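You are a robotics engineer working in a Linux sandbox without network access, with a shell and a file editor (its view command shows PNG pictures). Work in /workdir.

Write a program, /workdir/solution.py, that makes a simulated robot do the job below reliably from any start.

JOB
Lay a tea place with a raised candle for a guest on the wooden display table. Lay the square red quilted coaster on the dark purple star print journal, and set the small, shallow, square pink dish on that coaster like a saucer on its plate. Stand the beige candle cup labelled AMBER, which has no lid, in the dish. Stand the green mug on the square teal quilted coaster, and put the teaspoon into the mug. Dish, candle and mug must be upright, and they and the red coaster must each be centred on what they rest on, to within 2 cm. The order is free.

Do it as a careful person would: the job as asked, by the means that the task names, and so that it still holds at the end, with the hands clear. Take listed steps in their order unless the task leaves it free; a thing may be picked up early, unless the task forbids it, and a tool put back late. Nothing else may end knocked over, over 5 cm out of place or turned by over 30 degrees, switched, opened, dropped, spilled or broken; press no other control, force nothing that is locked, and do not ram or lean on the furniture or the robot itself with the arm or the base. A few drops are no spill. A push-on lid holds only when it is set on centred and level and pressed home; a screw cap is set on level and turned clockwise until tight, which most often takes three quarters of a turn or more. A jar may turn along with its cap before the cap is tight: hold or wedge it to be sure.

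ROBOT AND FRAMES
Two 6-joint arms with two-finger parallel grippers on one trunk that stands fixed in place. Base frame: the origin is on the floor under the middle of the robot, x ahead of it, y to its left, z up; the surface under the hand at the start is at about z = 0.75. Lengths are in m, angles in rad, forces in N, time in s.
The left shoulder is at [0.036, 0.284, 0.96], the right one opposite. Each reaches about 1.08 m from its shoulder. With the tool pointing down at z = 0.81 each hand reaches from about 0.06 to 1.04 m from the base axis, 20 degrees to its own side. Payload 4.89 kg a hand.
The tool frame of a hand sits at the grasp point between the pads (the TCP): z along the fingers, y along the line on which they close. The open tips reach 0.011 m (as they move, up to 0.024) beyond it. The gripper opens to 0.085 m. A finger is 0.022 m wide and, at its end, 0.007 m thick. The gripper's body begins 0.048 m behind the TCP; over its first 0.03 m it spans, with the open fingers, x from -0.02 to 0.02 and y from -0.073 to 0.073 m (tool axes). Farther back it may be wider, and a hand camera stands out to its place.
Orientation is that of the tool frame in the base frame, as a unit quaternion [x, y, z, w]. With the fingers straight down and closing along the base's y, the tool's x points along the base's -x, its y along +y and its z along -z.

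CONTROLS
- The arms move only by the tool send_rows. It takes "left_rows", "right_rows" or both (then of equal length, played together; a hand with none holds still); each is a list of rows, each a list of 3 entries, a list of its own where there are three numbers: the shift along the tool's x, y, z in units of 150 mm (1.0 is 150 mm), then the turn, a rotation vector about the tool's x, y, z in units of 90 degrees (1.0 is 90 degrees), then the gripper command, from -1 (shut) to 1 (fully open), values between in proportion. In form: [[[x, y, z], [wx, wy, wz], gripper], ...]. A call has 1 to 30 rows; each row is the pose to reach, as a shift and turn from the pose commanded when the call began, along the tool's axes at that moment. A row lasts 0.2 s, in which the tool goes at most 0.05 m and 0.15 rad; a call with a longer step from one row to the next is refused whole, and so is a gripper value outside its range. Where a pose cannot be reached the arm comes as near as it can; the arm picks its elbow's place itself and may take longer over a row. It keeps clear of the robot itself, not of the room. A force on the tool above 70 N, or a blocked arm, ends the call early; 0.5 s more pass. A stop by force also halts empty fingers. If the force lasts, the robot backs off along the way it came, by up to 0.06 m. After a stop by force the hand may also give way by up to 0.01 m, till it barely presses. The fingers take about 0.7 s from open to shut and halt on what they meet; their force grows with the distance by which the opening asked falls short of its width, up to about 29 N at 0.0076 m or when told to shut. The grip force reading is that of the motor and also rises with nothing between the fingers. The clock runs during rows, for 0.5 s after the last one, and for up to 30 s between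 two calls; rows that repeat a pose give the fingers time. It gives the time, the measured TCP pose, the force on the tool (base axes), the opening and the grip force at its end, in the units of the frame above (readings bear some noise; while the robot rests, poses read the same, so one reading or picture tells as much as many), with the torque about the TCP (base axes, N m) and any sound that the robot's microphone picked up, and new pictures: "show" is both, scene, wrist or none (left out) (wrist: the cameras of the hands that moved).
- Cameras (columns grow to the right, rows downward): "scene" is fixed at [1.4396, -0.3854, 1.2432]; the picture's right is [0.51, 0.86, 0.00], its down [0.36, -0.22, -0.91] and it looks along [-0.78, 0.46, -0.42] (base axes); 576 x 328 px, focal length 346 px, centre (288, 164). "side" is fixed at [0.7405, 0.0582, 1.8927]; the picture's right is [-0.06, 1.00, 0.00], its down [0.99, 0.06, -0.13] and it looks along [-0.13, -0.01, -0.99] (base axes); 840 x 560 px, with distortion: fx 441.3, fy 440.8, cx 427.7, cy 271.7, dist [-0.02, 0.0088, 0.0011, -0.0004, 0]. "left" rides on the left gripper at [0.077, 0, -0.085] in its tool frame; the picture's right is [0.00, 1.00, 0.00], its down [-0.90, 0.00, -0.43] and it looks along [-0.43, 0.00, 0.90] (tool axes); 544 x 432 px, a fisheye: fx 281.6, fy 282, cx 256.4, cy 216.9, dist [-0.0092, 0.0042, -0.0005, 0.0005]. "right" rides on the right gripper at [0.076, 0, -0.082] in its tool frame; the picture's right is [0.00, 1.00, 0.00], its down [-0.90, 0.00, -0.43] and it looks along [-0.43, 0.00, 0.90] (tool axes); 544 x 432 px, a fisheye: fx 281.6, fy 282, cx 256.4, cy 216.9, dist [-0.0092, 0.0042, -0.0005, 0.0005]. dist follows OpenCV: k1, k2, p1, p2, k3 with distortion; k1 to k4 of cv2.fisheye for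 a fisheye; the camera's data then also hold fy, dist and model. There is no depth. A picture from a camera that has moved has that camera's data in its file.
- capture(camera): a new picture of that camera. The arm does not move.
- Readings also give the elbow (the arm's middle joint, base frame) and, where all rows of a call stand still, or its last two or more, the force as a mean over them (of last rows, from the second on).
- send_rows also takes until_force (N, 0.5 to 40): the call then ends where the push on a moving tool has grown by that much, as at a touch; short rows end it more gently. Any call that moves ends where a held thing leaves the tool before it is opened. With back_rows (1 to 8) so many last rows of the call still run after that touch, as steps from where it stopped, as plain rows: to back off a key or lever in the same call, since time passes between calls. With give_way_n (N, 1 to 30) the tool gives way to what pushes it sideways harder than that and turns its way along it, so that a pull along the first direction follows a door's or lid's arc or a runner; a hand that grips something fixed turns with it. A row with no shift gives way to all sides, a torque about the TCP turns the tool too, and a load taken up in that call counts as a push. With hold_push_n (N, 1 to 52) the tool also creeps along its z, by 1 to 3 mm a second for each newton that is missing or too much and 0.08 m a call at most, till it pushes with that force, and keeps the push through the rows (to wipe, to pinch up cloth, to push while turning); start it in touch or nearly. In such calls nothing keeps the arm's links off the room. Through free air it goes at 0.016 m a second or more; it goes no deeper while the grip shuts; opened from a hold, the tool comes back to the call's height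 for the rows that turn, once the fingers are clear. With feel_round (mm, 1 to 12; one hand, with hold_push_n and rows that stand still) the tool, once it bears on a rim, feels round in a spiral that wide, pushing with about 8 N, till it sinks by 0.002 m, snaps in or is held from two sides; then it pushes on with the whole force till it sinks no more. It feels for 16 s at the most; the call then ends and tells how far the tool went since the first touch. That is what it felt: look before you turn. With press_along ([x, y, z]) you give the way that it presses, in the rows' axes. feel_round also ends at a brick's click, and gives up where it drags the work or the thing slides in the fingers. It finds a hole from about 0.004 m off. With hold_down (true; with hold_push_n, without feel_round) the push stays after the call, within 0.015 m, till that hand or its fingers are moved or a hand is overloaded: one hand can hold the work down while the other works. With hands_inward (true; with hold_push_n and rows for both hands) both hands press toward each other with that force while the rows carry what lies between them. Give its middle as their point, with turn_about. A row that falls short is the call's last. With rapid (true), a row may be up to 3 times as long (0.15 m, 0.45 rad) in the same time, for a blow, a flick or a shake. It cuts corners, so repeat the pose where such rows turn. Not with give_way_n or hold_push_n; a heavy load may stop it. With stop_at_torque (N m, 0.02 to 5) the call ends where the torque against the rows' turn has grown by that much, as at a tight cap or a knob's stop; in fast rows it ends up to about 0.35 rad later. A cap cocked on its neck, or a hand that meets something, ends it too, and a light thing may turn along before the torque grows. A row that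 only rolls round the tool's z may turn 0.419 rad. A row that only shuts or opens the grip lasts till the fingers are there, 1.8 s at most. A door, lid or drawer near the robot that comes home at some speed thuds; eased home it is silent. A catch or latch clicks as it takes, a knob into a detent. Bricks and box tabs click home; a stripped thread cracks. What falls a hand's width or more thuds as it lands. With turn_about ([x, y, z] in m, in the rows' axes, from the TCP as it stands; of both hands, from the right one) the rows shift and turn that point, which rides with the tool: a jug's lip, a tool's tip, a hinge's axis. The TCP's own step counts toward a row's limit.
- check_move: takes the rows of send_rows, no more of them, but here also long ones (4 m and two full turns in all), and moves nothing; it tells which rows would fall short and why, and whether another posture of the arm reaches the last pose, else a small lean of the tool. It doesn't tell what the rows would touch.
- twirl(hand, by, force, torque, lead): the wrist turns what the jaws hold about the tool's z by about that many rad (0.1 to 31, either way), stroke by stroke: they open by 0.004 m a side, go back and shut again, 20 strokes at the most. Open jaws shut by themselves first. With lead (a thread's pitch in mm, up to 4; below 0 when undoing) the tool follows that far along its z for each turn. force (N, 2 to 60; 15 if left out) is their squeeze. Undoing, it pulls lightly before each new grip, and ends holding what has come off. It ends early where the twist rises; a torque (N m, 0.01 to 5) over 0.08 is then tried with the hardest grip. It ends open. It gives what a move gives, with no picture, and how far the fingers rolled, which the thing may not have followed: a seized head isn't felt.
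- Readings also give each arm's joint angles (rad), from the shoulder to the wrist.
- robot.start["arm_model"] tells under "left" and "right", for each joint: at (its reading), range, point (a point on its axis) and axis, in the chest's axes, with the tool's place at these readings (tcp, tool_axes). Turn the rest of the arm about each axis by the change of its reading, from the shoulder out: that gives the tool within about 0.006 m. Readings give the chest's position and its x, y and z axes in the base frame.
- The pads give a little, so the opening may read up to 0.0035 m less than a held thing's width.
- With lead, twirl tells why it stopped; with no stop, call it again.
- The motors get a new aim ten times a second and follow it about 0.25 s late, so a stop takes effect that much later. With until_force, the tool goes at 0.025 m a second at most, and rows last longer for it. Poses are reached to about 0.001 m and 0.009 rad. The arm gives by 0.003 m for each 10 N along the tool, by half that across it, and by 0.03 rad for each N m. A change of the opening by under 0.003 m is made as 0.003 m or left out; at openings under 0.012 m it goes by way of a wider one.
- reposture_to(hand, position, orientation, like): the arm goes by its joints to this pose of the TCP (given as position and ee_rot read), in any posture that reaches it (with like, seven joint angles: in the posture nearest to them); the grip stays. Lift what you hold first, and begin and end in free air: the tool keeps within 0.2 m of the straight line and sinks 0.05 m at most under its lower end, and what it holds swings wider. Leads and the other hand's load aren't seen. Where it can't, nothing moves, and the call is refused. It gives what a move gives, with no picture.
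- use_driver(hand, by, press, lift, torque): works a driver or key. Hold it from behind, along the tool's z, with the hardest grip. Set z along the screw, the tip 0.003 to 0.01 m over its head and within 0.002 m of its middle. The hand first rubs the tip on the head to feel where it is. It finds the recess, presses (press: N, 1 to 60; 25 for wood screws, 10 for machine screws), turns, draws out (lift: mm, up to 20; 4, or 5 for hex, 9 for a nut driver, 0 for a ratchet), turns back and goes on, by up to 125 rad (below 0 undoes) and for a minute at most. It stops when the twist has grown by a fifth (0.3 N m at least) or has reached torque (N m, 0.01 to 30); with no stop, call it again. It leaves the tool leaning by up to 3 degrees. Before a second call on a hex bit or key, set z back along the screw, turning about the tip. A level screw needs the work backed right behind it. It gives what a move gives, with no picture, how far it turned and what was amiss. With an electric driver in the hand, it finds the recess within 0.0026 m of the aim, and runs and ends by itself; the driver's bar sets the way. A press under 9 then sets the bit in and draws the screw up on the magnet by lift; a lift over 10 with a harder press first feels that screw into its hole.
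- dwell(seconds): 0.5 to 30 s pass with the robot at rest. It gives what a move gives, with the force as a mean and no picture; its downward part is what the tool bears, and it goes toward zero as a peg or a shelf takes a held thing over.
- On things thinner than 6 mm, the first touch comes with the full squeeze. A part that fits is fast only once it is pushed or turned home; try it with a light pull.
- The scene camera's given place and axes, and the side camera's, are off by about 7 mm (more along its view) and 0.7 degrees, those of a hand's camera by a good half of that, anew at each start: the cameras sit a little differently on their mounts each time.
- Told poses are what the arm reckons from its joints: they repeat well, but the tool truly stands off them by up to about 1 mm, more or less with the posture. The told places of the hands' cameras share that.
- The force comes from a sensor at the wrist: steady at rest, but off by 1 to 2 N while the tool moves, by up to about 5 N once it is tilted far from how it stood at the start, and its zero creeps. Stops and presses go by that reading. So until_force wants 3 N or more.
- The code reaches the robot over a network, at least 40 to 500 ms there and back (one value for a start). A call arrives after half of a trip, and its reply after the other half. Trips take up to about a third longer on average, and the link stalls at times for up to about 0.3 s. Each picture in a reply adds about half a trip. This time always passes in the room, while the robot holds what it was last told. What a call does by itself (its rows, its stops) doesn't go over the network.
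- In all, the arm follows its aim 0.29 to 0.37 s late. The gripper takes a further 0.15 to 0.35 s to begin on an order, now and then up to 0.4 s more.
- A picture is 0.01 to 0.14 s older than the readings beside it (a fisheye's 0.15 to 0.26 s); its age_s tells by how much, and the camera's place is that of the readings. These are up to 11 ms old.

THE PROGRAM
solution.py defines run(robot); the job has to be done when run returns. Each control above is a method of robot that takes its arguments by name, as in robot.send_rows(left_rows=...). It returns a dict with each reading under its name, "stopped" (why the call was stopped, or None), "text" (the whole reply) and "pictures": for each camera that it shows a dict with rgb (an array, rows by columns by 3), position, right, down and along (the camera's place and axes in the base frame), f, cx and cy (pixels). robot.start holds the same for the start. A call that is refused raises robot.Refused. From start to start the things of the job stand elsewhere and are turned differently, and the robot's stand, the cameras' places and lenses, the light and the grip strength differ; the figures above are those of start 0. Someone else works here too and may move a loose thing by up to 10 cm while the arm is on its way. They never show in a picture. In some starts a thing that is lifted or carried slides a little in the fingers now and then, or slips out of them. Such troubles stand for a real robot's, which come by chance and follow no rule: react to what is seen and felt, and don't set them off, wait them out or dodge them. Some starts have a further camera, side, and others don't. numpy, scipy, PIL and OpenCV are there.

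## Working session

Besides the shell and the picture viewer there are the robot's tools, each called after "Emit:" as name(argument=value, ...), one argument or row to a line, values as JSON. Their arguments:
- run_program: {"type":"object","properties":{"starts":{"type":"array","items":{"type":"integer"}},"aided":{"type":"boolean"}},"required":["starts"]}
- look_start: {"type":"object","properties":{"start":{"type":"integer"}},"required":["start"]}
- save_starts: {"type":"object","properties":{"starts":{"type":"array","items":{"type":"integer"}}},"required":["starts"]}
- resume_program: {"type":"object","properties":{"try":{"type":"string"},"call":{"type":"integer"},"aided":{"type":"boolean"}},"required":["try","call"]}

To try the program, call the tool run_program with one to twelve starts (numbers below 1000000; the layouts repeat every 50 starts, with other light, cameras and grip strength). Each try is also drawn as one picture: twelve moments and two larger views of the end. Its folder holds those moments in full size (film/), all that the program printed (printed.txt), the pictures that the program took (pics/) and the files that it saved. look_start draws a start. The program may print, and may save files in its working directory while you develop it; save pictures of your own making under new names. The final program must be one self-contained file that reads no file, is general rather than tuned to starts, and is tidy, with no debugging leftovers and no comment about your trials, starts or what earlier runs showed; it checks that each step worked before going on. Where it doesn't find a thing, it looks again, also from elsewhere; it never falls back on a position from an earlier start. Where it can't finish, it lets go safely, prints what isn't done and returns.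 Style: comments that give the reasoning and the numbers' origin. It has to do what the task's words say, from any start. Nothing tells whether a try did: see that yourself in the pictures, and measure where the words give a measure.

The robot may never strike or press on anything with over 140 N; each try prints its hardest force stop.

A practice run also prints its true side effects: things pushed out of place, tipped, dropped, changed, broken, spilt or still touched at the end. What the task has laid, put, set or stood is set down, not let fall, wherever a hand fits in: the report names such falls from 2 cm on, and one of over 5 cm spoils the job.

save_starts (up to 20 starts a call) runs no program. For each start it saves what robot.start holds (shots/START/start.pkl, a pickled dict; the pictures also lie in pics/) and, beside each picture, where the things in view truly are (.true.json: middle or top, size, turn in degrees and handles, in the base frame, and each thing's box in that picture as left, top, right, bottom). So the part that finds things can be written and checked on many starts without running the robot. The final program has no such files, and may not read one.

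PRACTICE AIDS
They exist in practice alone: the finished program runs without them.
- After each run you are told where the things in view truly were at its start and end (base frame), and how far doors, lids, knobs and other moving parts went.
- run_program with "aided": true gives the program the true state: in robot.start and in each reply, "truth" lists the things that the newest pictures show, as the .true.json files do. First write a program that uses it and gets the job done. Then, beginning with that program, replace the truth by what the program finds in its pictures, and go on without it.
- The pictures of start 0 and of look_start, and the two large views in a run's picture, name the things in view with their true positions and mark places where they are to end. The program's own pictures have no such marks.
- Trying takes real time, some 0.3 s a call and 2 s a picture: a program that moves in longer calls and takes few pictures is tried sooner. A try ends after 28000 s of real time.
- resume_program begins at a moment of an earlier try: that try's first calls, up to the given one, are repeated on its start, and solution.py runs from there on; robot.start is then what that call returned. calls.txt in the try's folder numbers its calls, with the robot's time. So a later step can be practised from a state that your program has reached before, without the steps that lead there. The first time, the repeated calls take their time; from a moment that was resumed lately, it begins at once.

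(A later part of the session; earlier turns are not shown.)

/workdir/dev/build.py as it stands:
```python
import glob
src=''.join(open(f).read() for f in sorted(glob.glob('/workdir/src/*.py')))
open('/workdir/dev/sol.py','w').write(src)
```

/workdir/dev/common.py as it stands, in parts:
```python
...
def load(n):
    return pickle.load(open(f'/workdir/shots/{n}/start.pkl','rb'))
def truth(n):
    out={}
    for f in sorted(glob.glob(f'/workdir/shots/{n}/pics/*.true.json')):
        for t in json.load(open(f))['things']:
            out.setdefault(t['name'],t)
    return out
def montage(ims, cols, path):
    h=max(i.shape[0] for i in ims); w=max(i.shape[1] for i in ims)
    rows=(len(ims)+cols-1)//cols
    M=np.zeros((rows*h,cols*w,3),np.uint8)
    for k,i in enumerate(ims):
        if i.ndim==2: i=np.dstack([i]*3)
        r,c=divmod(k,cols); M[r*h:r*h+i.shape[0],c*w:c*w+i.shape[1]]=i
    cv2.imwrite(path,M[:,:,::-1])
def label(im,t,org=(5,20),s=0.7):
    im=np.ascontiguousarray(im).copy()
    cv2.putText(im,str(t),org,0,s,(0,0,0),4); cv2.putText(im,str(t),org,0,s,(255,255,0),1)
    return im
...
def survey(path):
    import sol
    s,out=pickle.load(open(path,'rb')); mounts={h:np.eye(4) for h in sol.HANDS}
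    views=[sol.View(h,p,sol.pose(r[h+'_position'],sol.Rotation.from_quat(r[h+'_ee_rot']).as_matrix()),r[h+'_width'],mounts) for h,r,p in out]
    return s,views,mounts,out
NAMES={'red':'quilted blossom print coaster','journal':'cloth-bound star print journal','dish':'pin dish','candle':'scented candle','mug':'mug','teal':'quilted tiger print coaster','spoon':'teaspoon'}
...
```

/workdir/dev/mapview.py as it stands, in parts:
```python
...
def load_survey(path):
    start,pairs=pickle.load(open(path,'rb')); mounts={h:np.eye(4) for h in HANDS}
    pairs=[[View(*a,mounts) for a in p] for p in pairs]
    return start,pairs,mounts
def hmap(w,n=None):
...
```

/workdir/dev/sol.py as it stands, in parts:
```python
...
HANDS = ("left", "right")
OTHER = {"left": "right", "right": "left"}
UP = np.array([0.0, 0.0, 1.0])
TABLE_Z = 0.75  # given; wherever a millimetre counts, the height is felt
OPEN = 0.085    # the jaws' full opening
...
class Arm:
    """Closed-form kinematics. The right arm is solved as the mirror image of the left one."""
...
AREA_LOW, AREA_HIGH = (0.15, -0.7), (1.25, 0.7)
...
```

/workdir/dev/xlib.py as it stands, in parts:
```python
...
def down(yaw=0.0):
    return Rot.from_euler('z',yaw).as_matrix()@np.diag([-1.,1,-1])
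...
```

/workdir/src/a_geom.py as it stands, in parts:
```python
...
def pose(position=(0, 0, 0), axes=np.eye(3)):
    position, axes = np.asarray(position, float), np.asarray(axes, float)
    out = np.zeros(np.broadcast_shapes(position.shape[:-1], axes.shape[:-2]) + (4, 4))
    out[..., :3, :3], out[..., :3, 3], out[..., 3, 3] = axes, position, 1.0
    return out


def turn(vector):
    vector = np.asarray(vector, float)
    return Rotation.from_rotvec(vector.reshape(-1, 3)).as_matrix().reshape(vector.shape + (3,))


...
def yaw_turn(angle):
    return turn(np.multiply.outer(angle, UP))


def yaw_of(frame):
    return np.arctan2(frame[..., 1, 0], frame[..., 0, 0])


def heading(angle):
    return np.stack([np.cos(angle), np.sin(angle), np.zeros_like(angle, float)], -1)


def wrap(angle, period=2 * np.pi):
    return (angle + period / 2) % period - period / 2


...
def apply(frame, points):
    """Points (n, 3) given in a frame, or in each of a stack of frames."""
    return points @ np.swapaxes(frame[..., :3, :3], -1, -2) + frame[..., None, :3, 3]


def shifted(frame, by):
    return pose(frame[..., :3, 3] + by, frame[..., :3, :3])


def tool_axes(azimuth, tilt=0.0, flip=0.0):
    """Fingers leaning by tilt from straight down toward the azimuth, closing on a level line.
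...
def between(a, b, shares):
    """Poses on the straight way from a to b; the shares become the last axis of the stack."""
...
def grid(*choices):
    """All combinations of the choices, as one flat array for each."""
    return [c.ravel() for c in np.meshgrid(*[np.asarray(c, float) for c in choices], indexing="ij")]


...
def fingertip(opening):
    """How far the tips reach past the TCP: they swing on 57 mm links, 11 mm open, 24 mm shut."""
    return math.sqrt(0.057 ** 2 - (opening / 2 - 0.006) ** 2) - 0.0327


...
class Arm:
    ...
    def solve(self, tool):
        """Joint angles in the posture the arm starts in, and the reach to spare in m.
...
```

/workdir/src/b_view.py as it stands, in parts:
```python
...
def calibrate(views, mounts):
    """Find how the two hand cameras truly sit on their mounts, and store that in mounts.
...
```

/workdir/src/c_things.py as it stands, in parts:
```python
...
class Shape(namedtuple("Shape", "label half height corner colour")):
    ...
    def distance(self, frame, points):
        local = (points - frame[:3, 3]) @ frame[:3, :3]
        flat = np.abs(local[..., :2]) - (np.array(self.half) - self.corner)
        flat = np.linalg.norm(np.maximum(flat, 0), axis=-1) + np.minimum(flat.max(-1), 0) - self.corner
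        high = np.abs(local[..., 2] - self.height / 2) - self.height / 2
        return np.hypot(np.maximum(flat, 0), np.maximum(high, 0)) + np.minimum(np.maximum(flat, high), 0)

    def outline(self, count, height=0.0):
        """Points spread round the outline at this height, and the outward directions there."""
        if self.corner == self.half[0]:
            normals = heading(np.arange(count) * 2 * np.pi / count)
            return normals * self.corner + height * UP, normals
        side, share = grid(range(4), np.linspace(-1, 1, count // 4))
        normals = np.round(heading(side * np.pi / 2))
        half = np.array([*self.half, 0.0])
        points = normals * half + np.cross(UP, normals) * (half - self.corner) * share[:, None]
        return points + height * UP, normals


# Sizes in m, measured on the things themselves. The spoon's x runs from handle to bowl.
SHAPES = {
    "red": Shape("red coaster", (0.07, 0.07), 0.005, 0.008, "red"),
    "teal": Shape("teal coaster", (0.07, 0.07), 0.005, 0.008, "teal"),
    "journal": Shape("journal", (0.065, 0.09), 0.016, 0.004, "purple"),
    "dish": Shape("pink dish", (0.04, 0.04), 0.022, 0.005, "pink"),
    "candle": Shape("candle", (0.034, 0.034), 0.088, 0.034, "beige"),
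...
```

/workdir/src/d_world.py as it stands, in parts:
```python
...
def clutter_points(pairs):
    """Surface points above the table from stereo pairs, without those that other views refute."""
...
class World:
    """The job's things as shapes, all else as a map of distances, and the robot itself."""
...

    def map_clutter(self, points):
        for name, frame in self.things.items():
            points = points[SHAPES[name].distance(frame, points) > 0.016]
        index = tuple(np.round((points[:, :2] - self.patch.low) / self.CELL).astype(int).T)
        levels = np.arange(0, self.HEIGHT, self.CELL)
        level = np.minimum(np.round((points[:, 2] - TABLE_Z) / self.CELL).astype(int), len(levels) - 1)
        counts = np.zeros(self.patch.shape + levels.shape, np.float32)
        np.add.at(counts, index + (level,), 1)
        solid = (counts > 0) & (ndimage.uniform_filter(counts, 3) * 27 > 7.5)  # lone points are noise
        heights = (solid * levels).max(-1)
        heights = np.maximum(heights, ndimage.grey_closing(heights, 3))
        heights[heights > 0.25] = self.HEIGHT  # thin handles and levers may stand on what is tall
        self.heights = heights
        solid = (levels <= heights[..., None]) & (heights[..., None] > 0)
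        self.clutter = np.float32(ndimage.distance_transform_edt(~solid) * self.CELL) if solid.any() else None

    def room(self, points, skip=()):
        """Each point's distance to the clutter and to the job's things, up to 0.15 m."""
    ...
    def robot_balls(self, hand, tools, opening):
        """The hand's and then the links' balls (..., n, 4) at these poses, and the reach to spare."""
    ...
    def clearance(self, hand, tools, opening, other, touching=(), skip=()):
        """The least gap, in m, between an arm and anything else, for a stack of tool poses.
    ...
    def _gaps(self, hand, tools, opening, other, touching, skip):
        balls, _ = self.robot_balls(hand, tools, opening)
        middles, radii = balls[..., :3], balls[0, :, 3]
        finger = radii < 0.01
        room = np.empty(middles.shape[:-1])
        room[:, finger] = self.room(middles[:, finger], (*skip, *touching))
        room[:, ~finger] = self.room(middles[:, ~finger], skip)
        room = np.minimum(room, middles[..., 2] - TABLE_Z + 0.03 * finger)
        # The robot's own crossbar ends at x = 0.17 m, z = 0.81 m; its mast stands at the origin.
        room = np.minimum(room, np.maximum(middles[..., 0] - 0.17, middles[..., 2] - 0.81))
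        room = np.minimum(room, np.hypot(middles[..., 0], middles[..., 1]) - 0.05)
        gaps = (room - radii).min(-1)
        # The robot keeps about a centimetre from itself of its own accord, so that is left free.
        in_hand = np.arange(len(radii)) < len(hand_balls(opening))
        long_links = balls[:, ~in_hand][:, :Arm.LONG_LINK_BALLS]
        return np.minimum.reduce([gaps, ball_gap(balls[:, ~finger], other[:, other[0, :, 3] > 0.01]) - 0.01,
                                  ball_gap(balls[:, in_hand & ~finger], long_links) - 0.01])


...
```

View /workdir/view/a.png

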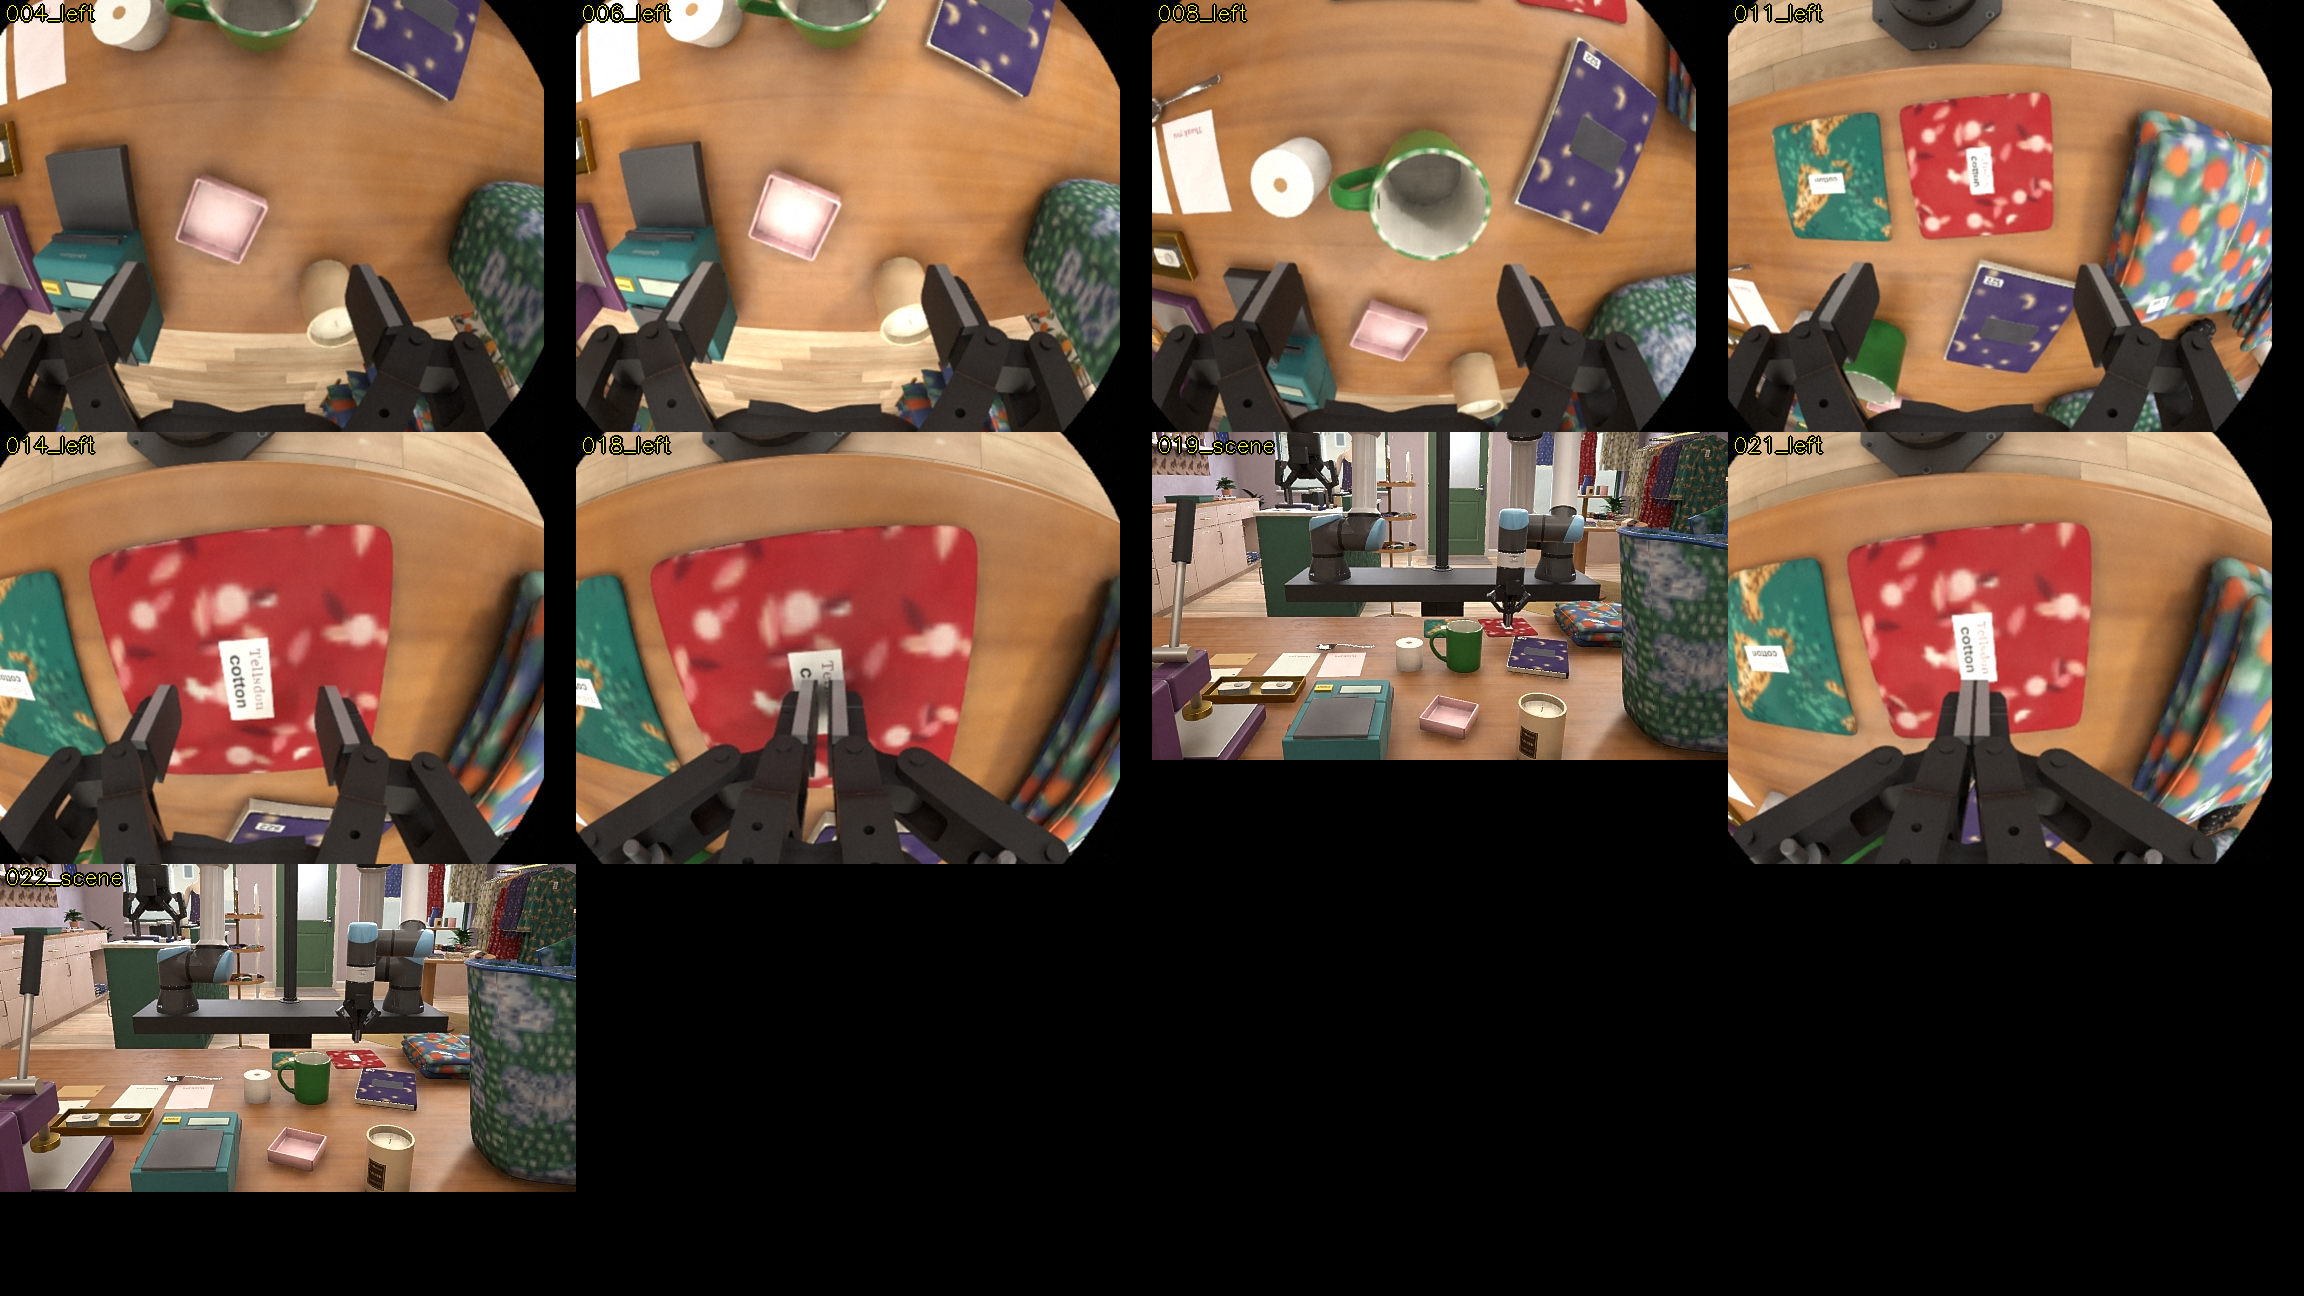

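```bash
cd /workdir/src; python3 - <<'E'
import re
s=open('c_things.py').read()
s=s.replace('''        return points + height * UP, normals

''','''        return points + height * UP, normals

    def skin(self):
        """Points that stand for the thing when it is carried: its two outlines and its foot."""
        foot = self.outline(24)[0]
        return np.concatenate([foot, foot[::3] / 2, foot[::2] + self.height * UP])

''')
s+='''HANDLE_AT = pose((0.057, 0, 0))  # the handle in the mug's frame
DISH_FLOOR, MUG_FLOOR = 0.004, 0.006
'''
open('c_things.py','w').write(s)
s=open('d_world.py').read()
s=s.replace('''    def map_clutter(self, points):
        for name, frame in self.things.items():
            points = points[SHAPES[name].distance(frame, points) > 0.016]
''','''    def shapes(self, skip=()):
        """The shapes and frames of the job's things; the mug's handle goes where the mug goes."""
        found = [(SHAPES[name], frame) for name, frame in self.things.items() if name not in skip]
        if "mug" in self.things and "handle" not in skip:
            found.append((SHAPES["handle"], self.things["mug"] @ HANDLE_AT))
        return found

    def map_clutter(self, points):
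        for shape, frame in self.shapes():
            points = points[shape.distance(frame, points) > 0.016]
''')
s=s.replace('''        for name, frame in self.things.items():
            if name not in skip:
                near = np.abs(points - frame[:3, 3]).max(-1) < 0.22
                room[near] = np.minimum(room[near], SHAPES[name].distance(frame, points[near]))
''','''        for shape, frame in self.shapes(skip):
            near = ((points - frame[:3, 3]) ** 2).sum(-1) < 0.22 ** 2
            room[near] = np.minimum(room[near], shape.distance(frame, points[near]))
''')
s=s.replace("balls, _ = self.robot_balls(hand, tools, opening)","balls, spare = self.robot_balls(hand, tools, opening)")
s=s.replace("gaps = (room - radii).min(-1)\n","gaps = np.minimum((room - radii).min(-1), spare + 0.01)\n")
open('d_world.py','w').write(s)
E
cat > f_plan.py <<'E'


# ---------------------------------------------------------------- choosing grips and ways

HOVER = 0.07   # hands come and go straight down and up by this much, and look from there
PARK = {hand: pose((0.36, side * 0.45, 1.12), tool_axes(0.0)) for hand, side in zip(HANDS, (1, -1))}

# holds: for each hand a stack of tool poses in the thing's frame; opening: the jaws' on the way in
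# and out; width: what lies between them; cost: for each pose, how much clearance it is worth less.
Grips = namedtuple("Grips", "holds opening width cost")
Plan = namedtuple("Plan", "name holds opening width goal gap")


def finger_drop(width, tilt):
    """How far below the TCP the lowest corner of a leaning finger is; a pad is 22 mm wide."""
    return fingertip(width) * np.cos(tilt) + 0.011 * np.sin(tilt)


def grips_for(name):
    """The ways to hold a thing. Leaning hands reach farther, but upright ones are preferred."""
    quarter = np.arange(4) * np.pi / 2
    if name == "red":
        # The coaster is stiff and wider than the jaws, so it is clamped between both hands: each
        # sets the sides of its two fingers against an edge, with its camera on the outside.
        azimuth, = grid(quarter)
        return [Grips({hand: pose(-0.081 * heading(azimuth + half) + (fingertip(opening) + 0.001) * UP,
                                  tool_axes(azimuth + half)) for hand, half in zip(HANDS, (0, np.pi))},
                      opening, None, np.full(4, cost)) for opening, cost in ((0.06, 0.0), (0.03, 0.004))]
    if name == "spoon":
        # Leaning toward the bowl shares the turn into the mug between picking up and setting down.
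        tilt, flip = grid(np.radians([0, 10, 20, 30]), (0, 1))
        ways = [(np.zeros_like(tilt), tilt, flip, (-0.055, 0), finger_drop(0.008, tilt) + 0.001, 0.03, 0.008, 0.0)]
    elif name == "dish":
        azimuth, tilt, flip = grid(quarter, np.radians([0, 15, 30, 38, 46, 54, 62]), (0, 1))
        ways = [(azimuth, tilt, flip, (-0.012 * np.sin(tilt), 0), finger_drop(0.08, tilt) + 0.003, OPEN, 0.08, 0.0)]
        ways += [(azimuth, tilt, flip, (0, wall), finger_drop(0.004, tilt) + DISH_FLOOR + 0.003, 0.024, 0.004, 0.003)
                 for wall in (-0.038, 0.038)]
    else:
        # Round things are taken across, near the top, where they hang steady and the palm is free.
        azimuth, tilt, flip = grid(np.radians(np.arange(0, 360, 10)), np.radians([0, 15, 30, 40, 50, 60, 70, 80]), (0, 1))
        shape = SHAPES[name]
        ways = [(azimuth, tilt, flip, (0, 0), shape.height - 0.02 + 0.006 * np.sin(tilt), OPEN, 2 * shape.corner, 0.0)]
    found = []
    for azimuth, tilt, flip, (ahead, aside), height, opening, width, cost in ways:
        place = np.reshape(ahead, (-1, 1)) * heading(azimuth) + aside * heading(azimuth + np.pi / 2) + height[:, None] * UP
        some = (tilt > 0) | (flip == 0) | (name == "spoon")  # upright and flipped is another azimuth
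        holds = pose(place, tool_axes(azimuth, tilt, flip))[some]
        found += [Grips({hand: holds}, opening, width, (cost + 0.008 * tilt)[some]) for hand in HANDS]
    return found


def goals_for(name, things):
    """The frames in which a thing may end, and a cost for each."""
    support = SUPPORT[name]
    yaw = np.radians(np.arange(0, 360, 15.0))
    level = DISH_FLOOR if support == "dish" else MUG_FLOOR if support == "mug" else SHAPES[support].height
    frames = pose(things[support][:3, 3] + level * UP, yaw_turn(yaw_of(things[support]) + yaw))
    if name == "mug":  # its middle is 19 mm from its axis if the handle counts; this suits both
        frames = frames @ pose((-0.008, 0, 0))
    if name == "spoon":  # bowl down on one side of the floor, handle just off the opposite rim
        frames = frames @ pose((0.014, 0, 0.002), turn((0, np.radians(66), 0))) @ pose((-0.07, 0, -0.006))
    squared = name in ("red", "dish")  # these look right with their edges along those beneath
    return frames, 0.004 * squared * (np.abs(wrap(yaw, np.pi / 2)) > 0.01)


def with_parts(name):
    return (name, "handle") if name == "mug" else (name,)


def hold_clearance(world, frames, holds, opening, **exceptions):
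    """The least gap of the arms that hold a thing in these frames; an idle arm is parked."""
    tools = {hand: frames @ hold for hand, hold in holds.items()}
    return np.min([world.clearance(hand, tools[hand], opening, world.robot_balls(
        OTHER[hand], tools.get(OTHER[hand], PARK[OTHER[hand]]), opening)[0], **exceptions) for hand in holds], 0)


def hover_clearance(world, frames, holds, opening, **exceptions):
    """The same for the whole way straight down to those frames."""
    return np.min([hold_clearance(world, shifted(frames, lift * UP), holds, opening, **exceptions)
                   for lift in (0.0, HOVER / 2, HOVER)], 0)


def carry_route(world, name, start, goal, holds, opening, random):
    """Frames for carrying a thing from above its place to above its goal, and the slack in m.

    It stays as low as the things under it allow, so it has little way to fall if it slips.
    """
    skin, skip = SHAPES[name].skin(), with_parts(name)
    if name == "mug":
        skin = np.concatenate([skin, apply(HANDLE_AT, SHAPES["handle"].skin()[::2])])
    share = np.linspace(0, 1, 25)
    straight = between(start, goal, share)
    straight = shifted(straight, (TABLE_Z - apply(straight, skin)[..., 2].min(-1))[:, None] * UP)
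    # Margins of 12 mm for the thing and 25 mm for the arm, less next to an end that is tighter.
    away = np.linalg.norm(straight[:, None, :2, 3] - straight[[0, -1], :2, 3], axis=-1)
    margin = np.minimum(0.7 * max(world.room(apply(start, skin), (*skip, SUPPORT[name])).min(), 0) + 0.15 * away[:, 0], 0.012)
    end_gaps = np.maximum(hold_clearance(world, np.array([start, goal]), holds, opening, skip=skip,
                                         touching=(SUPPORT[name],)), 0)
    wanted = np.minimum((0.7 * end_gaps + 0.15 * away).min(-1), 0.025)
    lifts = np.concatenate([np.arange(0.014, 0.07, 0.008), np.arange(0.07, 0.2, 0.015)])
    best = (-np.inf, None, -1.0)
    for bulge in [np.zeros((2, 3))] + list(random.normal(0, 1, (14, 2, 3)) * [[0.06, 0.06, 0], [0.03, 0.03, 0]]):
        frames = shifted(straight, np.sin(np.pi * share[:, None] * [1, 2]) @ bulge)
        free = world.room(apply(frames, skin) + lifts[:, None, None, None] * UP, skip).min(-1) > margin
        if not free[-1].all():
            continue
        need = ndimage.maximum_filter1d(lifts[np.argmax(free, 0)], 3)
        paths = shifted(frames, np.maximum(need, np.array([0.0, 0.05, 0.09, 0.14])[:, None])[..., None] * UP)
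        slack = np.minimum((hold_clearance(world, paths, holds, opening, skip=skip) - wanted).min(-1), 0)
        score = 20 * slack - (paths[..., 2, 3] - straight[:, 2, 3]).mean(-1) - 0.1 * np.abs(bulge).sum()
        if score.max() > best[0]:
            best = (score.max(), paths[np.argmax(score)], slack[np.argmax(score)])
    return best[1:]


def plan_move(world, name, random, goals=None):
    """The grip and the goal with the most room at both ends and a clear way between; or None."""
    start = world.things[name]
    goals, goal_cost = goals or goals_for(name, world.things)
    options = []
    for grips in grips_for(name):
        pick = hover_clearance(world, start, grips.holds, grips.opening, touching=(name,))
        worth = np.minimum(pick, 0.025) - grips.cost
        some = [k for k in np.argsort(-worth - random.uniform(0, 0.001, len(worth)))[:24] if pick[k] > -0.006]
        if not some:
            continue
        holds = {hand: hold[some, None] for hand, hold in grips.holds.items()}
        place = hover_clearance(world, goals, holds, grips.opening, touching=(SUPPORT[name],), skip=with_parts(name))
        if name == "mug":
            place = np.minimum(place, world.room(apply(goals @ HANDLE_AT, SHAPES["handle"].skin()),
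                                                 ("mug", "handle", "teal", "red", "journal")).min(-1))
        travel = sum(np.abs(world.arms[hand].solve(goals @ hold)[0] - world.arms[hand].solve(start @ hold)[0]).max(-1)
                     for hand, hold in holds.items())
        gap = np.minimum(pick[some, None], place)
        score = np.minimum(gap, 0.025) + 0.1 * np.minimum(np.maximum(pick[some, None], place), 0.025) \
            - grips.cost[some, None] - goal_cost - 0.002 * travel
        for k, goal in enumerate(np.argmax(score, 1)):
            if gap[k, goal] > -0.006:
                options.append((score[k, goal], Plan(name, {hand: hold[k, 0] for hand, hold in holds.items()},
                                                     grips.opening, grips.width, goals[goal], gap[k, goal])))
    for _, plan in sorted(options, key=lambda option: -option[0])[:6]:
        if carry_route(world, name, start, plan.goal, plan.holds, plan.opening, random)[1] > -0.005:
            return plan
    return None
E
cat >> c_things.py <<'E'
SUPPORT = {"red": "journal", "dish": "red", "candle": "dish", "mug": "teal", "spoon": "mug"}
E
cd ../dev; python3 build.py; cat >> common.py <<'E'
def true_frames(T):
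    import sol
    if isinstance(T,list): T={t['name']:t for t in T[::-1]}
    out={}
    for k,nm in NAMES.items():
        if nm not in T: continue
        t=T[nm]; f=sol.pose((*t['centre'][:2],t['foot_top_z'][0]),sol.yaw_turn(np.radians(t['yaw'])))
        if k=='mug': f=f@sol.pose((-0.0185,0,0))
        out[k]=f
    return out
E
cat > feas.py <<'E'
import sys,time
from mapview import *
if not os.path.exists('canon.npy'):
    start,pairs,mounts=load_survey('../runs/007_start27/survey.pkl')
    calibrate([v for p in pairs for v in p],mounts); P=clutter_points(pairs)
    w=World({h:Arm(h,start) for h in HANDS}); w.things=true_frames(truth(27))
    for sh,f in w.shapes(): P=P[sh.distance(f,P)>0.04]
    P=P[P[:,0]>0.36]; P=P[~((P[:,0]<0.6)&(P[:,1]<0.29))]
    np.save('canon.npy',P)
P=np.load('canon.npy')
def world(n):
    s=load(n); T=truth(n); off=np.array(T['ticket roll']['centre'])-[0.7,-0.1,0.778]
    w=World({h:Arm(h,s) for h in HANDS}); Q=P+off
    w.map_clutter(Q[(Q[:,:2]>AREA_LOW).all(-1)&(Q[:,:2]<AREA_HIGH).all(-1)]); w.things=true_frames(T); return w
def desc(w,p):
    if p is None: return 'NONE'
    h=list(p.holds)[0]; T=w.things[p.name]@p.holds[h]
    return '%s g%2.0f t%2.0f%s w%2.0f'%(h[0] if len(p.holds)==1 else 'b',p.gap*1000,np.degrees(np.arccos(min(1,-T[2,2]))),'f' if T[2,0]>0.01 else ' ',(p.width or p.opening)*1000)
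if __name__=='__main__':
  for n in map(int,sys.argv[1:]):
    w=world(n); rnd=np.random.default_rng(0); out=[]; t=time.time()
    for name in ('red','dish','candle','mug','spoon'):
        p=plan_move(w,name,rnd); out.append('%s: %-15s'%(name,desc(w,p)))
        w.things[name]=p.goal if p else goals_for(name,w.things)[0][0]
    print('%2d'%n,' '.join(out),'%.0fs'%(time.time()-t),flush=True)
E
export OMP_NUM_THREADS=1; python3 feas.py 27; (python3 feas.py $(seq 0 19) > f1.txt & python3 feas.py $(seq 20 39) > f2.txt; wait); cat f1.txt f2.txt
```

```text
27 red: b g24 t 0  w60  dish: r g13 t30f w 4  candle: NONE            mug: r g10 t 0  w78  spoon: r g25 t 0  w 8  1s
 0 red: b g 2 t 0  w60  dish: NONE            candle: NONE            mug: r g10 t 0  w78  spoon: r g25 t 0  w 8  1s
20 red: b g22 t 0  w30  dish: r g10 t 0  w80  candle: l g 4 t50  w68  mug: r g10 t 0  w78  spoon: r g25 t 0  w 8  2s
21 red: b g24 t 0  w30  dish: l g12 t 0  w 4  candle: l g14 t 0  w68  mug: l g10 t 0  w78  spoon: r g25 t 0  w 8  3s
22 red: b g17 t 0  w60  dish: r g10 t 0  w80  candle: l g 7 t60f w68  mug: l g10 t 0  w78  spoon: r g25 t 0  w 8  2s
23 red: b g17 t 0  w30  dish: r g11 t15  w80  candle: l g 1 t60f w68  mug: l g10 t 0  w78  spoon: l g25 t 0  w 8  2s
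24 red: b g24 t 0  w60  dish: r g10 t 0  w80  candle: r g14 t40  w68  mug: r g10 t 0  w78  spoon: r g25 t 0  w 8  2s
25 red: b g17 t 0  w60  dish: r g10 t 0  w80  candle: l g 4 t60  w68  mug: l g10 t 0  w78  spoon: l g25 t 0  w 8  2s
26 red: b g11 t 0  w60  dish: r g13 t15  w 4  candle: r g14 t 0  w68  mug: r g10 t 0  w78  spoon: r g25 t 0  w 8  2s
27 red: b g24 t 0  w60  dish: r g13 t30f w 4  candle: NONE            mug: r g10 t 0  w78  spoon: r g25 t 0  w 8  1sTraceback (most recent call last):
  File "/workdir/dev/feas.py", line 21, in <module>
    w=world(n); rnd=np.random.default_rng(0); out=[]; t=time.time()
  File "/workdir/dev/feas.py", line 12, in world
    s=load(n); T=truth(n); off=np.array(T['ticket roll']['centre'])-[0.7,-0.1,0.778]
                                        ~^^^^^^^^^^^^^^^
KeyError: 'ticket roll'
Traceback (most recent call last):
  File "/workdir/dev/feas.py", line 21, in <module>
    w=world(n); rnd=np.random.default_rng(0); out=[]; t=time.time()
  File "/workdir/dev/feas.py", line 12, in world
    s=load(n); T=truth(n); off=np.array(T['ticket roll']['centre'])-[0.7,-0.1,0.778]
                                        ~^^^^^^^^^^^^^^^
KeyError: 'ticket roll'
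```

```bash
cd /workdir/src; python3 - <<'E'
s=open('d_world.py').read()
s=s.replace('''        room = np.empty(middles.shape[:-1])
        room[:, finger] = self.room(middles[:, finger], (*skip, *touching))
        room[:, ~finger] = self.room(middles[:, ~finger], skip)
        room = np.minimum(room, middles[..., 2] - TABLE_Z + 0.03 * finger)
''','''        room = np.minimum(self.room(middles, (*skip, *touching)), middles[..., 2] - TABLE_Z + 0.03 * finger)
        for name in touching:  # the hand is placed by this thing, so a gap to it is worth three of others
            gap = SHAPES[name].distance(self.things[name], middles[:, ~finger]) - radii[~finger]
            room[:, ~finger] = np.minimum(room[:, ~finger], radii[~finger] + 3 * gap)
''')
open('d_world.py','w').write(s)
E
cd ../dev; python3 build.py; python3 - <<'E'
s=open('feas.py').read()
s=s.replace("off=np.array(T['ticket roll']['centre'])-[0.7,-0.1,0.778]","off=offset(T)")
s=s.replace("def world(n):","""T27=truth(27)
def offset(T):
    return np.median([np.array(T[k]['centre'])-T27[k]['centre'] for k in T if k in T27 and k not in NAMES.values() and 'centre' in T[k] and 'card' not in k and 'pyjama' not in k],0)*[1,1,0]
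def world(n):""")
open('feas.py','w').write(s)
E
export OMP_NUM_THREADS=1; (python3 feas.py $(seq 0 19) > f1.txt & python3 feas.py $(seq 20 39) > f2.txt; wait); cat f1.txt f2.txt
```

```text
 0 red: b g 2 t 0  w60  dish: NONE            candle: NONE            mug: r g28 t 0  w78  spoon: r g32 t 0  w 8  1s
20 red: b g22 t 0  w30  dish: r g10 t 0  w80  candle: l g 4 t50  w68  mug: r g28 t 0  w78  spoon: r g28 t 0  w 8  2s
21 red: b g24 t 0  w30  dish: l g12 t 0  w 4  candle: l g28 t 0  w68  mug: l g29 t 0  w78  spoon: r g31 t 0  w 8  2s
22 red: b g17 t 0  w60  dish: r g10 t 0  w80  candle: l g 7 t60f w68  mug: l g29 t 0  w78  spoon: r g32 t 0  w 8  2s
23 red: b g17 t 0  w30  dish: r g13 t15f w 4  candle: l g 1 t60f w68  mug: l g29 t 0  w78  spoon: l g26 t 0  w 8  2s
24 red: b g24 t 0  w60  dish: r g10 t 0  w80  candle: l g26 t60  w68  mug: r g28 t 0  w78  spoon: r g32 t 0  w 8  2s
25 red: b g17 t 0  w60  dish: r g10 t 0  w80  candle: l g 4 t60  w68  mug: l g29 t 0  w78  spoon: l g26 t 0  w 8  2s
26 red: b g11 t 0  w60  dish: r g13 t15  w 4  candle: r g41 t 0  w68  mug: r g28 t 0  w78  spoon: r g26 t 0  w 8  2s
27 red: b g24 t 0  w60  dish: r g13 t30f w 4  candle: NONE            mug: r g29 t 0  w78  spoon: r g32 t 0  w 8  1s
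28 red: b g17 t 0  w60  dish: r g10 t 0  w80  candle: l g36 t30  w68  mug: r g28 t 0  w78  spoon: r g32 t 0  w 8  2s
29 red: b g13 t 0  w30  dish: r g13 t30  w 4  candle: r g28 t30f w68  mug: l g29 t 0  w78  spoon: r g32 t 0  w 8  3s
30 red: b g10 t 0  w60  dish: r g10 t 0  w80  candle: l g27 t 0  w68  mug: l g29 t 0  w78  spoon: l g26 t 0  w 8  3s
31 red: b g 0 t 0  w60  dish: r g12 t 0  w 4  candle: l g23 t60  w68  mug: r g28 t 0  w78  spoon: r g31 t 0  w 8  2s
32 red: b g11 t 0  w30  dish: r g12 t 0  w 4  candle: l g32 t15f w68  mug: l g29 t 0  w78  spoon: r g32 t 0  w 8  3s
33 red: b g12 t 0  w60  dish: r g-2 t38  w80  candle: l g20 t30  w68  mug: l g29 t 0  w78  spoon: r g32 t 0  w 8  2s
34 red: b g24 t 0  w60  dish: r g10 t 0  w80  candle: r g28 t40  w68  mug: l g29 t 0  w78  spoon: r g27 t 0  w 8  2s
35 red: b g24 t 0  w60  dish: r g10 t 0  w80  candle: r g32 t50f w68  mug: r g21 t 0  w78  spoon: r g31 t 0  w 8  2s
36 red: NONE            dish: l g 9 t15  w 4  candle: l g25 t30f w68  mug: r g23 t 0  w78  spoon: l g28 t 0  w 8  1s
37 red: b g24 t 0  w60  dish: r g10 t 0  w80  candle: l g26 t30  w68  mug: r g25 t 0  w78  spoon: r g32 t 0  w 8  2s
38 red: NONE            dish: r g10 t 0  w80  candle: r g25 t30  w68  mug: r g29 t 0  w78  spoon: r g29 t 0  w 8  2s
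39 red: b g21 t 0  w30  dish: r g13 t30f w 4  candle: l g29 t15  w68  mug: l g29 t 0  w78  spoon: l g-1 t 0  w 8  2s
numpy/_core/fromnumeric.py:3860: RuntimeWarning: Mean of empty slice.
  return _methods._mean(a, axis=axis, dtype=dtype,
numpy/_core/_methods.py:144: RuntimeWarning: invalid value encountered in scalar divide
  ret = ret.dtype.type(ret / rcount)
Traceback (most recent call last):
  File "/workdir/dev/feas.py", line 24, in <module>
    w=world(n); rnd=np.random.default_rng(0); out=[]; t=time.time()
  File "/workdir/dev/feas.py", line 15, in world
    s=load(n); T=truth(n); off=offset(T)
                               ~~~~~~^^^
  File "/workdir/dev/feas.py", line 13, in offset
    return np.median([np.array(T[k]['centre'])-T27[k]['centre'] for k in T if k in T27 and k not in NAMES.values() and 'centre' in T[k] and 'card' not in k and 'pyjama' not in k],0)*[1,1,0]
           ~~~~~~~~~~~~~~~~~~~~~~~~~~~~~~~~~~~~~~~~~~~~~~~~~~~~~~~~~~~~~~~~~~~~~~~~~~~~~~~~~~~~~~~~~~~~~~~~~~~~~~~~~~~~~~~~~~~~~~~~~~~~~~~~~~~~~~~~~~~~~~~~~~~~~~~~~~~~~~~~~~~~~~~~~~^~~~~~~~
TypeError: can't multiply sequence by non-int of type 'numpy.float64'
```

```bash
cd /workdir/dev; python3 - <<'E'
from common import *
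for n in (1,27): print([(k,t.get('centre')) for k,t in truth(n).items() if k not in NAMES.values()])
E
```

```text
[('folded orange grove print pyjama shorts', [0.566, 0.449, 0.802])]
[('ticket roll', [0.7, -0.1, 0.778]), ('thank-you card', [0.69, -0.25, 0.75]), ('security tag pin', [0.815, -0.342, 0.765]), ('folded orange grove print pyjama shorts', [0.516, 0.449, 0.802]), ('security tag', [0.815, -0.35, 0.76]), ('ticket printer print key', [0.966, -0.218, 0.842]), ('embossing press lever', [0.956, -0.41, 1.013])]
```

```bash
cd /workdir/dev; sed -i "s/ and 'card' not in k and 'pyjama' not in k\]/ and 'card' not in k]/" feas.py; export OMP_NUM_THREADS=1; (python3 feas.py $(seq 0 9) > f1.txt & python3 feas.py $(seq 10 19) > f2.txt; wait); cat f1.txt f2.txt
```

```text
 0 red: b g 2 t 0  w60  dish: NONE            candle: NONE            mug: r g28 t 0  w78  spoon: r g32 t 0  w 8  1s
 1 red: b g15 t 0  w30  dish: r g10 t 0  w80  candle: l g26 t 0  w68  mug: r g28 t 0  w78  spoon: r g31 t 0  w 8  2s
 2 red: b g14 t 0  w60  dish: r g13 t30  w 4  candle: l g37 t40  w68  mug: r g21 t 0  w78  spoon: r g32 t 0  w 8  2s
 3 red: b g 2 t 0  w60  dish: r g11 t15f w80  candle: l g27 t50f w68  mug: l g29 t 0  w78  spoon: r g32 t 0  w 8  2s
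 4 red: b g22 t 0  w30  dish: r g13 t15f w 4  candle: r g26 t15  w68  mug: l g29 t 0  w78  spoon: r g16 t 0  w 8  2s
 5 red: b g24 t 0  w60  dish: r g10 t 0  w80  candle: r g38 t40  w68  mug: r g28 t 0  w78  spoon: r g32 t 0  w 8  3s
 6 red: b g15 t 0  w60  dish: r g10 t 0  w80  candle: l g28 t30  w68  mug: l g29 t 0  w78  spoon: r g32 t 0  w 8  2s
 7 red: b g22 t 0  w30  dish: l g11 t15  w80  candle: l g18 t60f w68  mug: r g25 t 0  w78  spoon: r g30 t 0  w 8  2s
 8 red: b g 9 t 0  w60  dish: r g10 t 0  w80  candle: l g33 t30  w68  mug: r g25 t 0  w78  spoon: r g29 t 0  w 8  3s
 9 red: b g21 t 0  w30  dish: r g11 t15  w80  candle: l g38 t15f w68  mug: r g21 t 0  w78  spoon: r g32 t 0  w 8  3s
10 red: b g 9 t 0  w30  dish: r g11 t15f w80  candle: l g25 t50  w68  mug: l g29 t 0  w78  spoon: r g32 t 0  w 8  2s
11 red: b g-4 t 0  w60  dish: r g14 t46  w 4  candle: l g28 t15  w68  mug: l g29 t 0  w78  spoon: l g28 t 0  w 8  2s
12 red: b g24 t 0  w60  dish: r g10 t 0  w80  candle: NONE            mug: l g29 t 0  w78  spoon: l g26 t 0  w 8  2s
13 red: b g15 t 0  w30  dish: r g12 t 0  w 4  candle: l g26 t60  w68  mug: l g28 t 0  w78  spoon: r g32 t 0  w 8  2s
14 red: b g24 t 0  w30  dish: r g13 t30f w 4  candle: l g10 t40f w68  mug: r g28 t 0  w78  spoon: r g31 t 0  w 8  2s
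15 red: b g22 t 0  w30  dish: r g10 t 0  w80  candle: NONE            mug: l g29 t 0  w78  spoon: r g32 t 0  w 8  2s
16 red: b g22 t 0  w60  dish: r g10 t 0  w80  candle: r g34 t30  w68  mug: r g28 t 0  w78  spoon: r g29 t 0  w 8  2s
17 red: b g17 t 0  w60  dish: r g14 t38  w 4  candle: l g36 t50  w68  mug: l g29 t 0  w78  spoon: r g32 t 0  w 8  2s
18 red: b g24 t 0  w60  dish: r g10 t 0  w80  candle: r g25 t40  w68  mug: l g29 t 0  w78  spoon: l g26 t 0  w 8  2s
19 red: b g-5 t 0  w30  dish: r g12 t 0  w 4  candle: r g28 t30  w68  mug: l g29 t 0  w78  spoon: r g32 t 0  w 8  2s
```

```bash
cd /workdir/dev; cat > diag.py <<'E'
from feas import *
def draw(w,balls_list,title=''):
    im=hmap(w); im[w.heights.repeat(4,0).repeat(4,1)==0]=(60,40,20)
    px=lambda P: np.int32(((P[...,:2]-w.patch.low)/w.CELL+0.5)*4)[...,::-1]
    for sh,f in w.shapes(): cv2.polylines(im,[np.ascontiguousarray(px(apply(f,sh.outline(24)[0])))],True,(255,255,255),1)
    for B in balls_list:
        g=w.room(B[:,:3])-B[:,3]
        for b,gg in zip(B,g): cv2.circle(im,tuple(map(int,px(b))),max(1,int(b[3]/w.CELL*4)),(255,0,0) if gg<0.005 else (200,200,200),1)
    return label(im[:,100:-60],title,s=0.5)
if __name__=='__main__':
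  ims=[]
  for a in sys.argv[1:]:
    n,name=a.split(':'); w=world(int(n)); best=None
    for g in grips_for(name):
        pick=hover_clearance(w,w.things[name],g.holds,g.opening,touching=(name,)); k=np.argmax(pick)
        if best is None or pick[k]>best[0]: best=(pick[k],{h:w.things[name]@H[k] for h,H in g.holds.items()},g.opening)
    gap,tools,op=best; T=list(tools.values())[0]
    t='%s %s gap %.0f tilt %.0f az %.0f flip %d spare %.0f'%(a,list(tools),gap*1000,np.degrees(np.arccos(min(1,-T[2,2]))),np.degrees(np.arctan2(T[1,2],T[0,2])),T[2,0]>0.01,1000*w.arms[list(tools)[0]].solve(T)[1]); print(t,w.things[name][:2,3].round(3),np.degrees(yaw_of(w.things[name])).round())
    ims.append(draw(w,[w.robot_balls(h,T,op)[0] for h,T in tools.items()],t))
  montage(ims,3,'/workdir/view/a.png')
E
python3 diag.py 0:candle 12:candle 15:candle 27:candle 0:dish 33:dish
```

```text
0:candle ['left'] gap -7 tilt 60 az 8 flip 0 spare 30 [1.055 0.152] 128.0
12:candle ['left'] gap -13 tilt 70 az 4 flip 0 spare 17 [1.064 0.143] 174.0
15:candle ['left'] gap -9 tilt 70 az -0 flip 0 spare 3 [1.055 0.068] 30.0
27:candle ['left'] gap -18 tilt 70 az -0 flip 0 spare 4 [1.073 0.113] 40.0
0:dish ['right'] gap -17 tilt 46 az -14 flip 0 spare 1 [ 1.032 -0.053] -14.0
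33:dish ['right'] gap -2 tilt 38 az -6 flip 0 spare 16 [ 1.013 -0.044] -96.0
```

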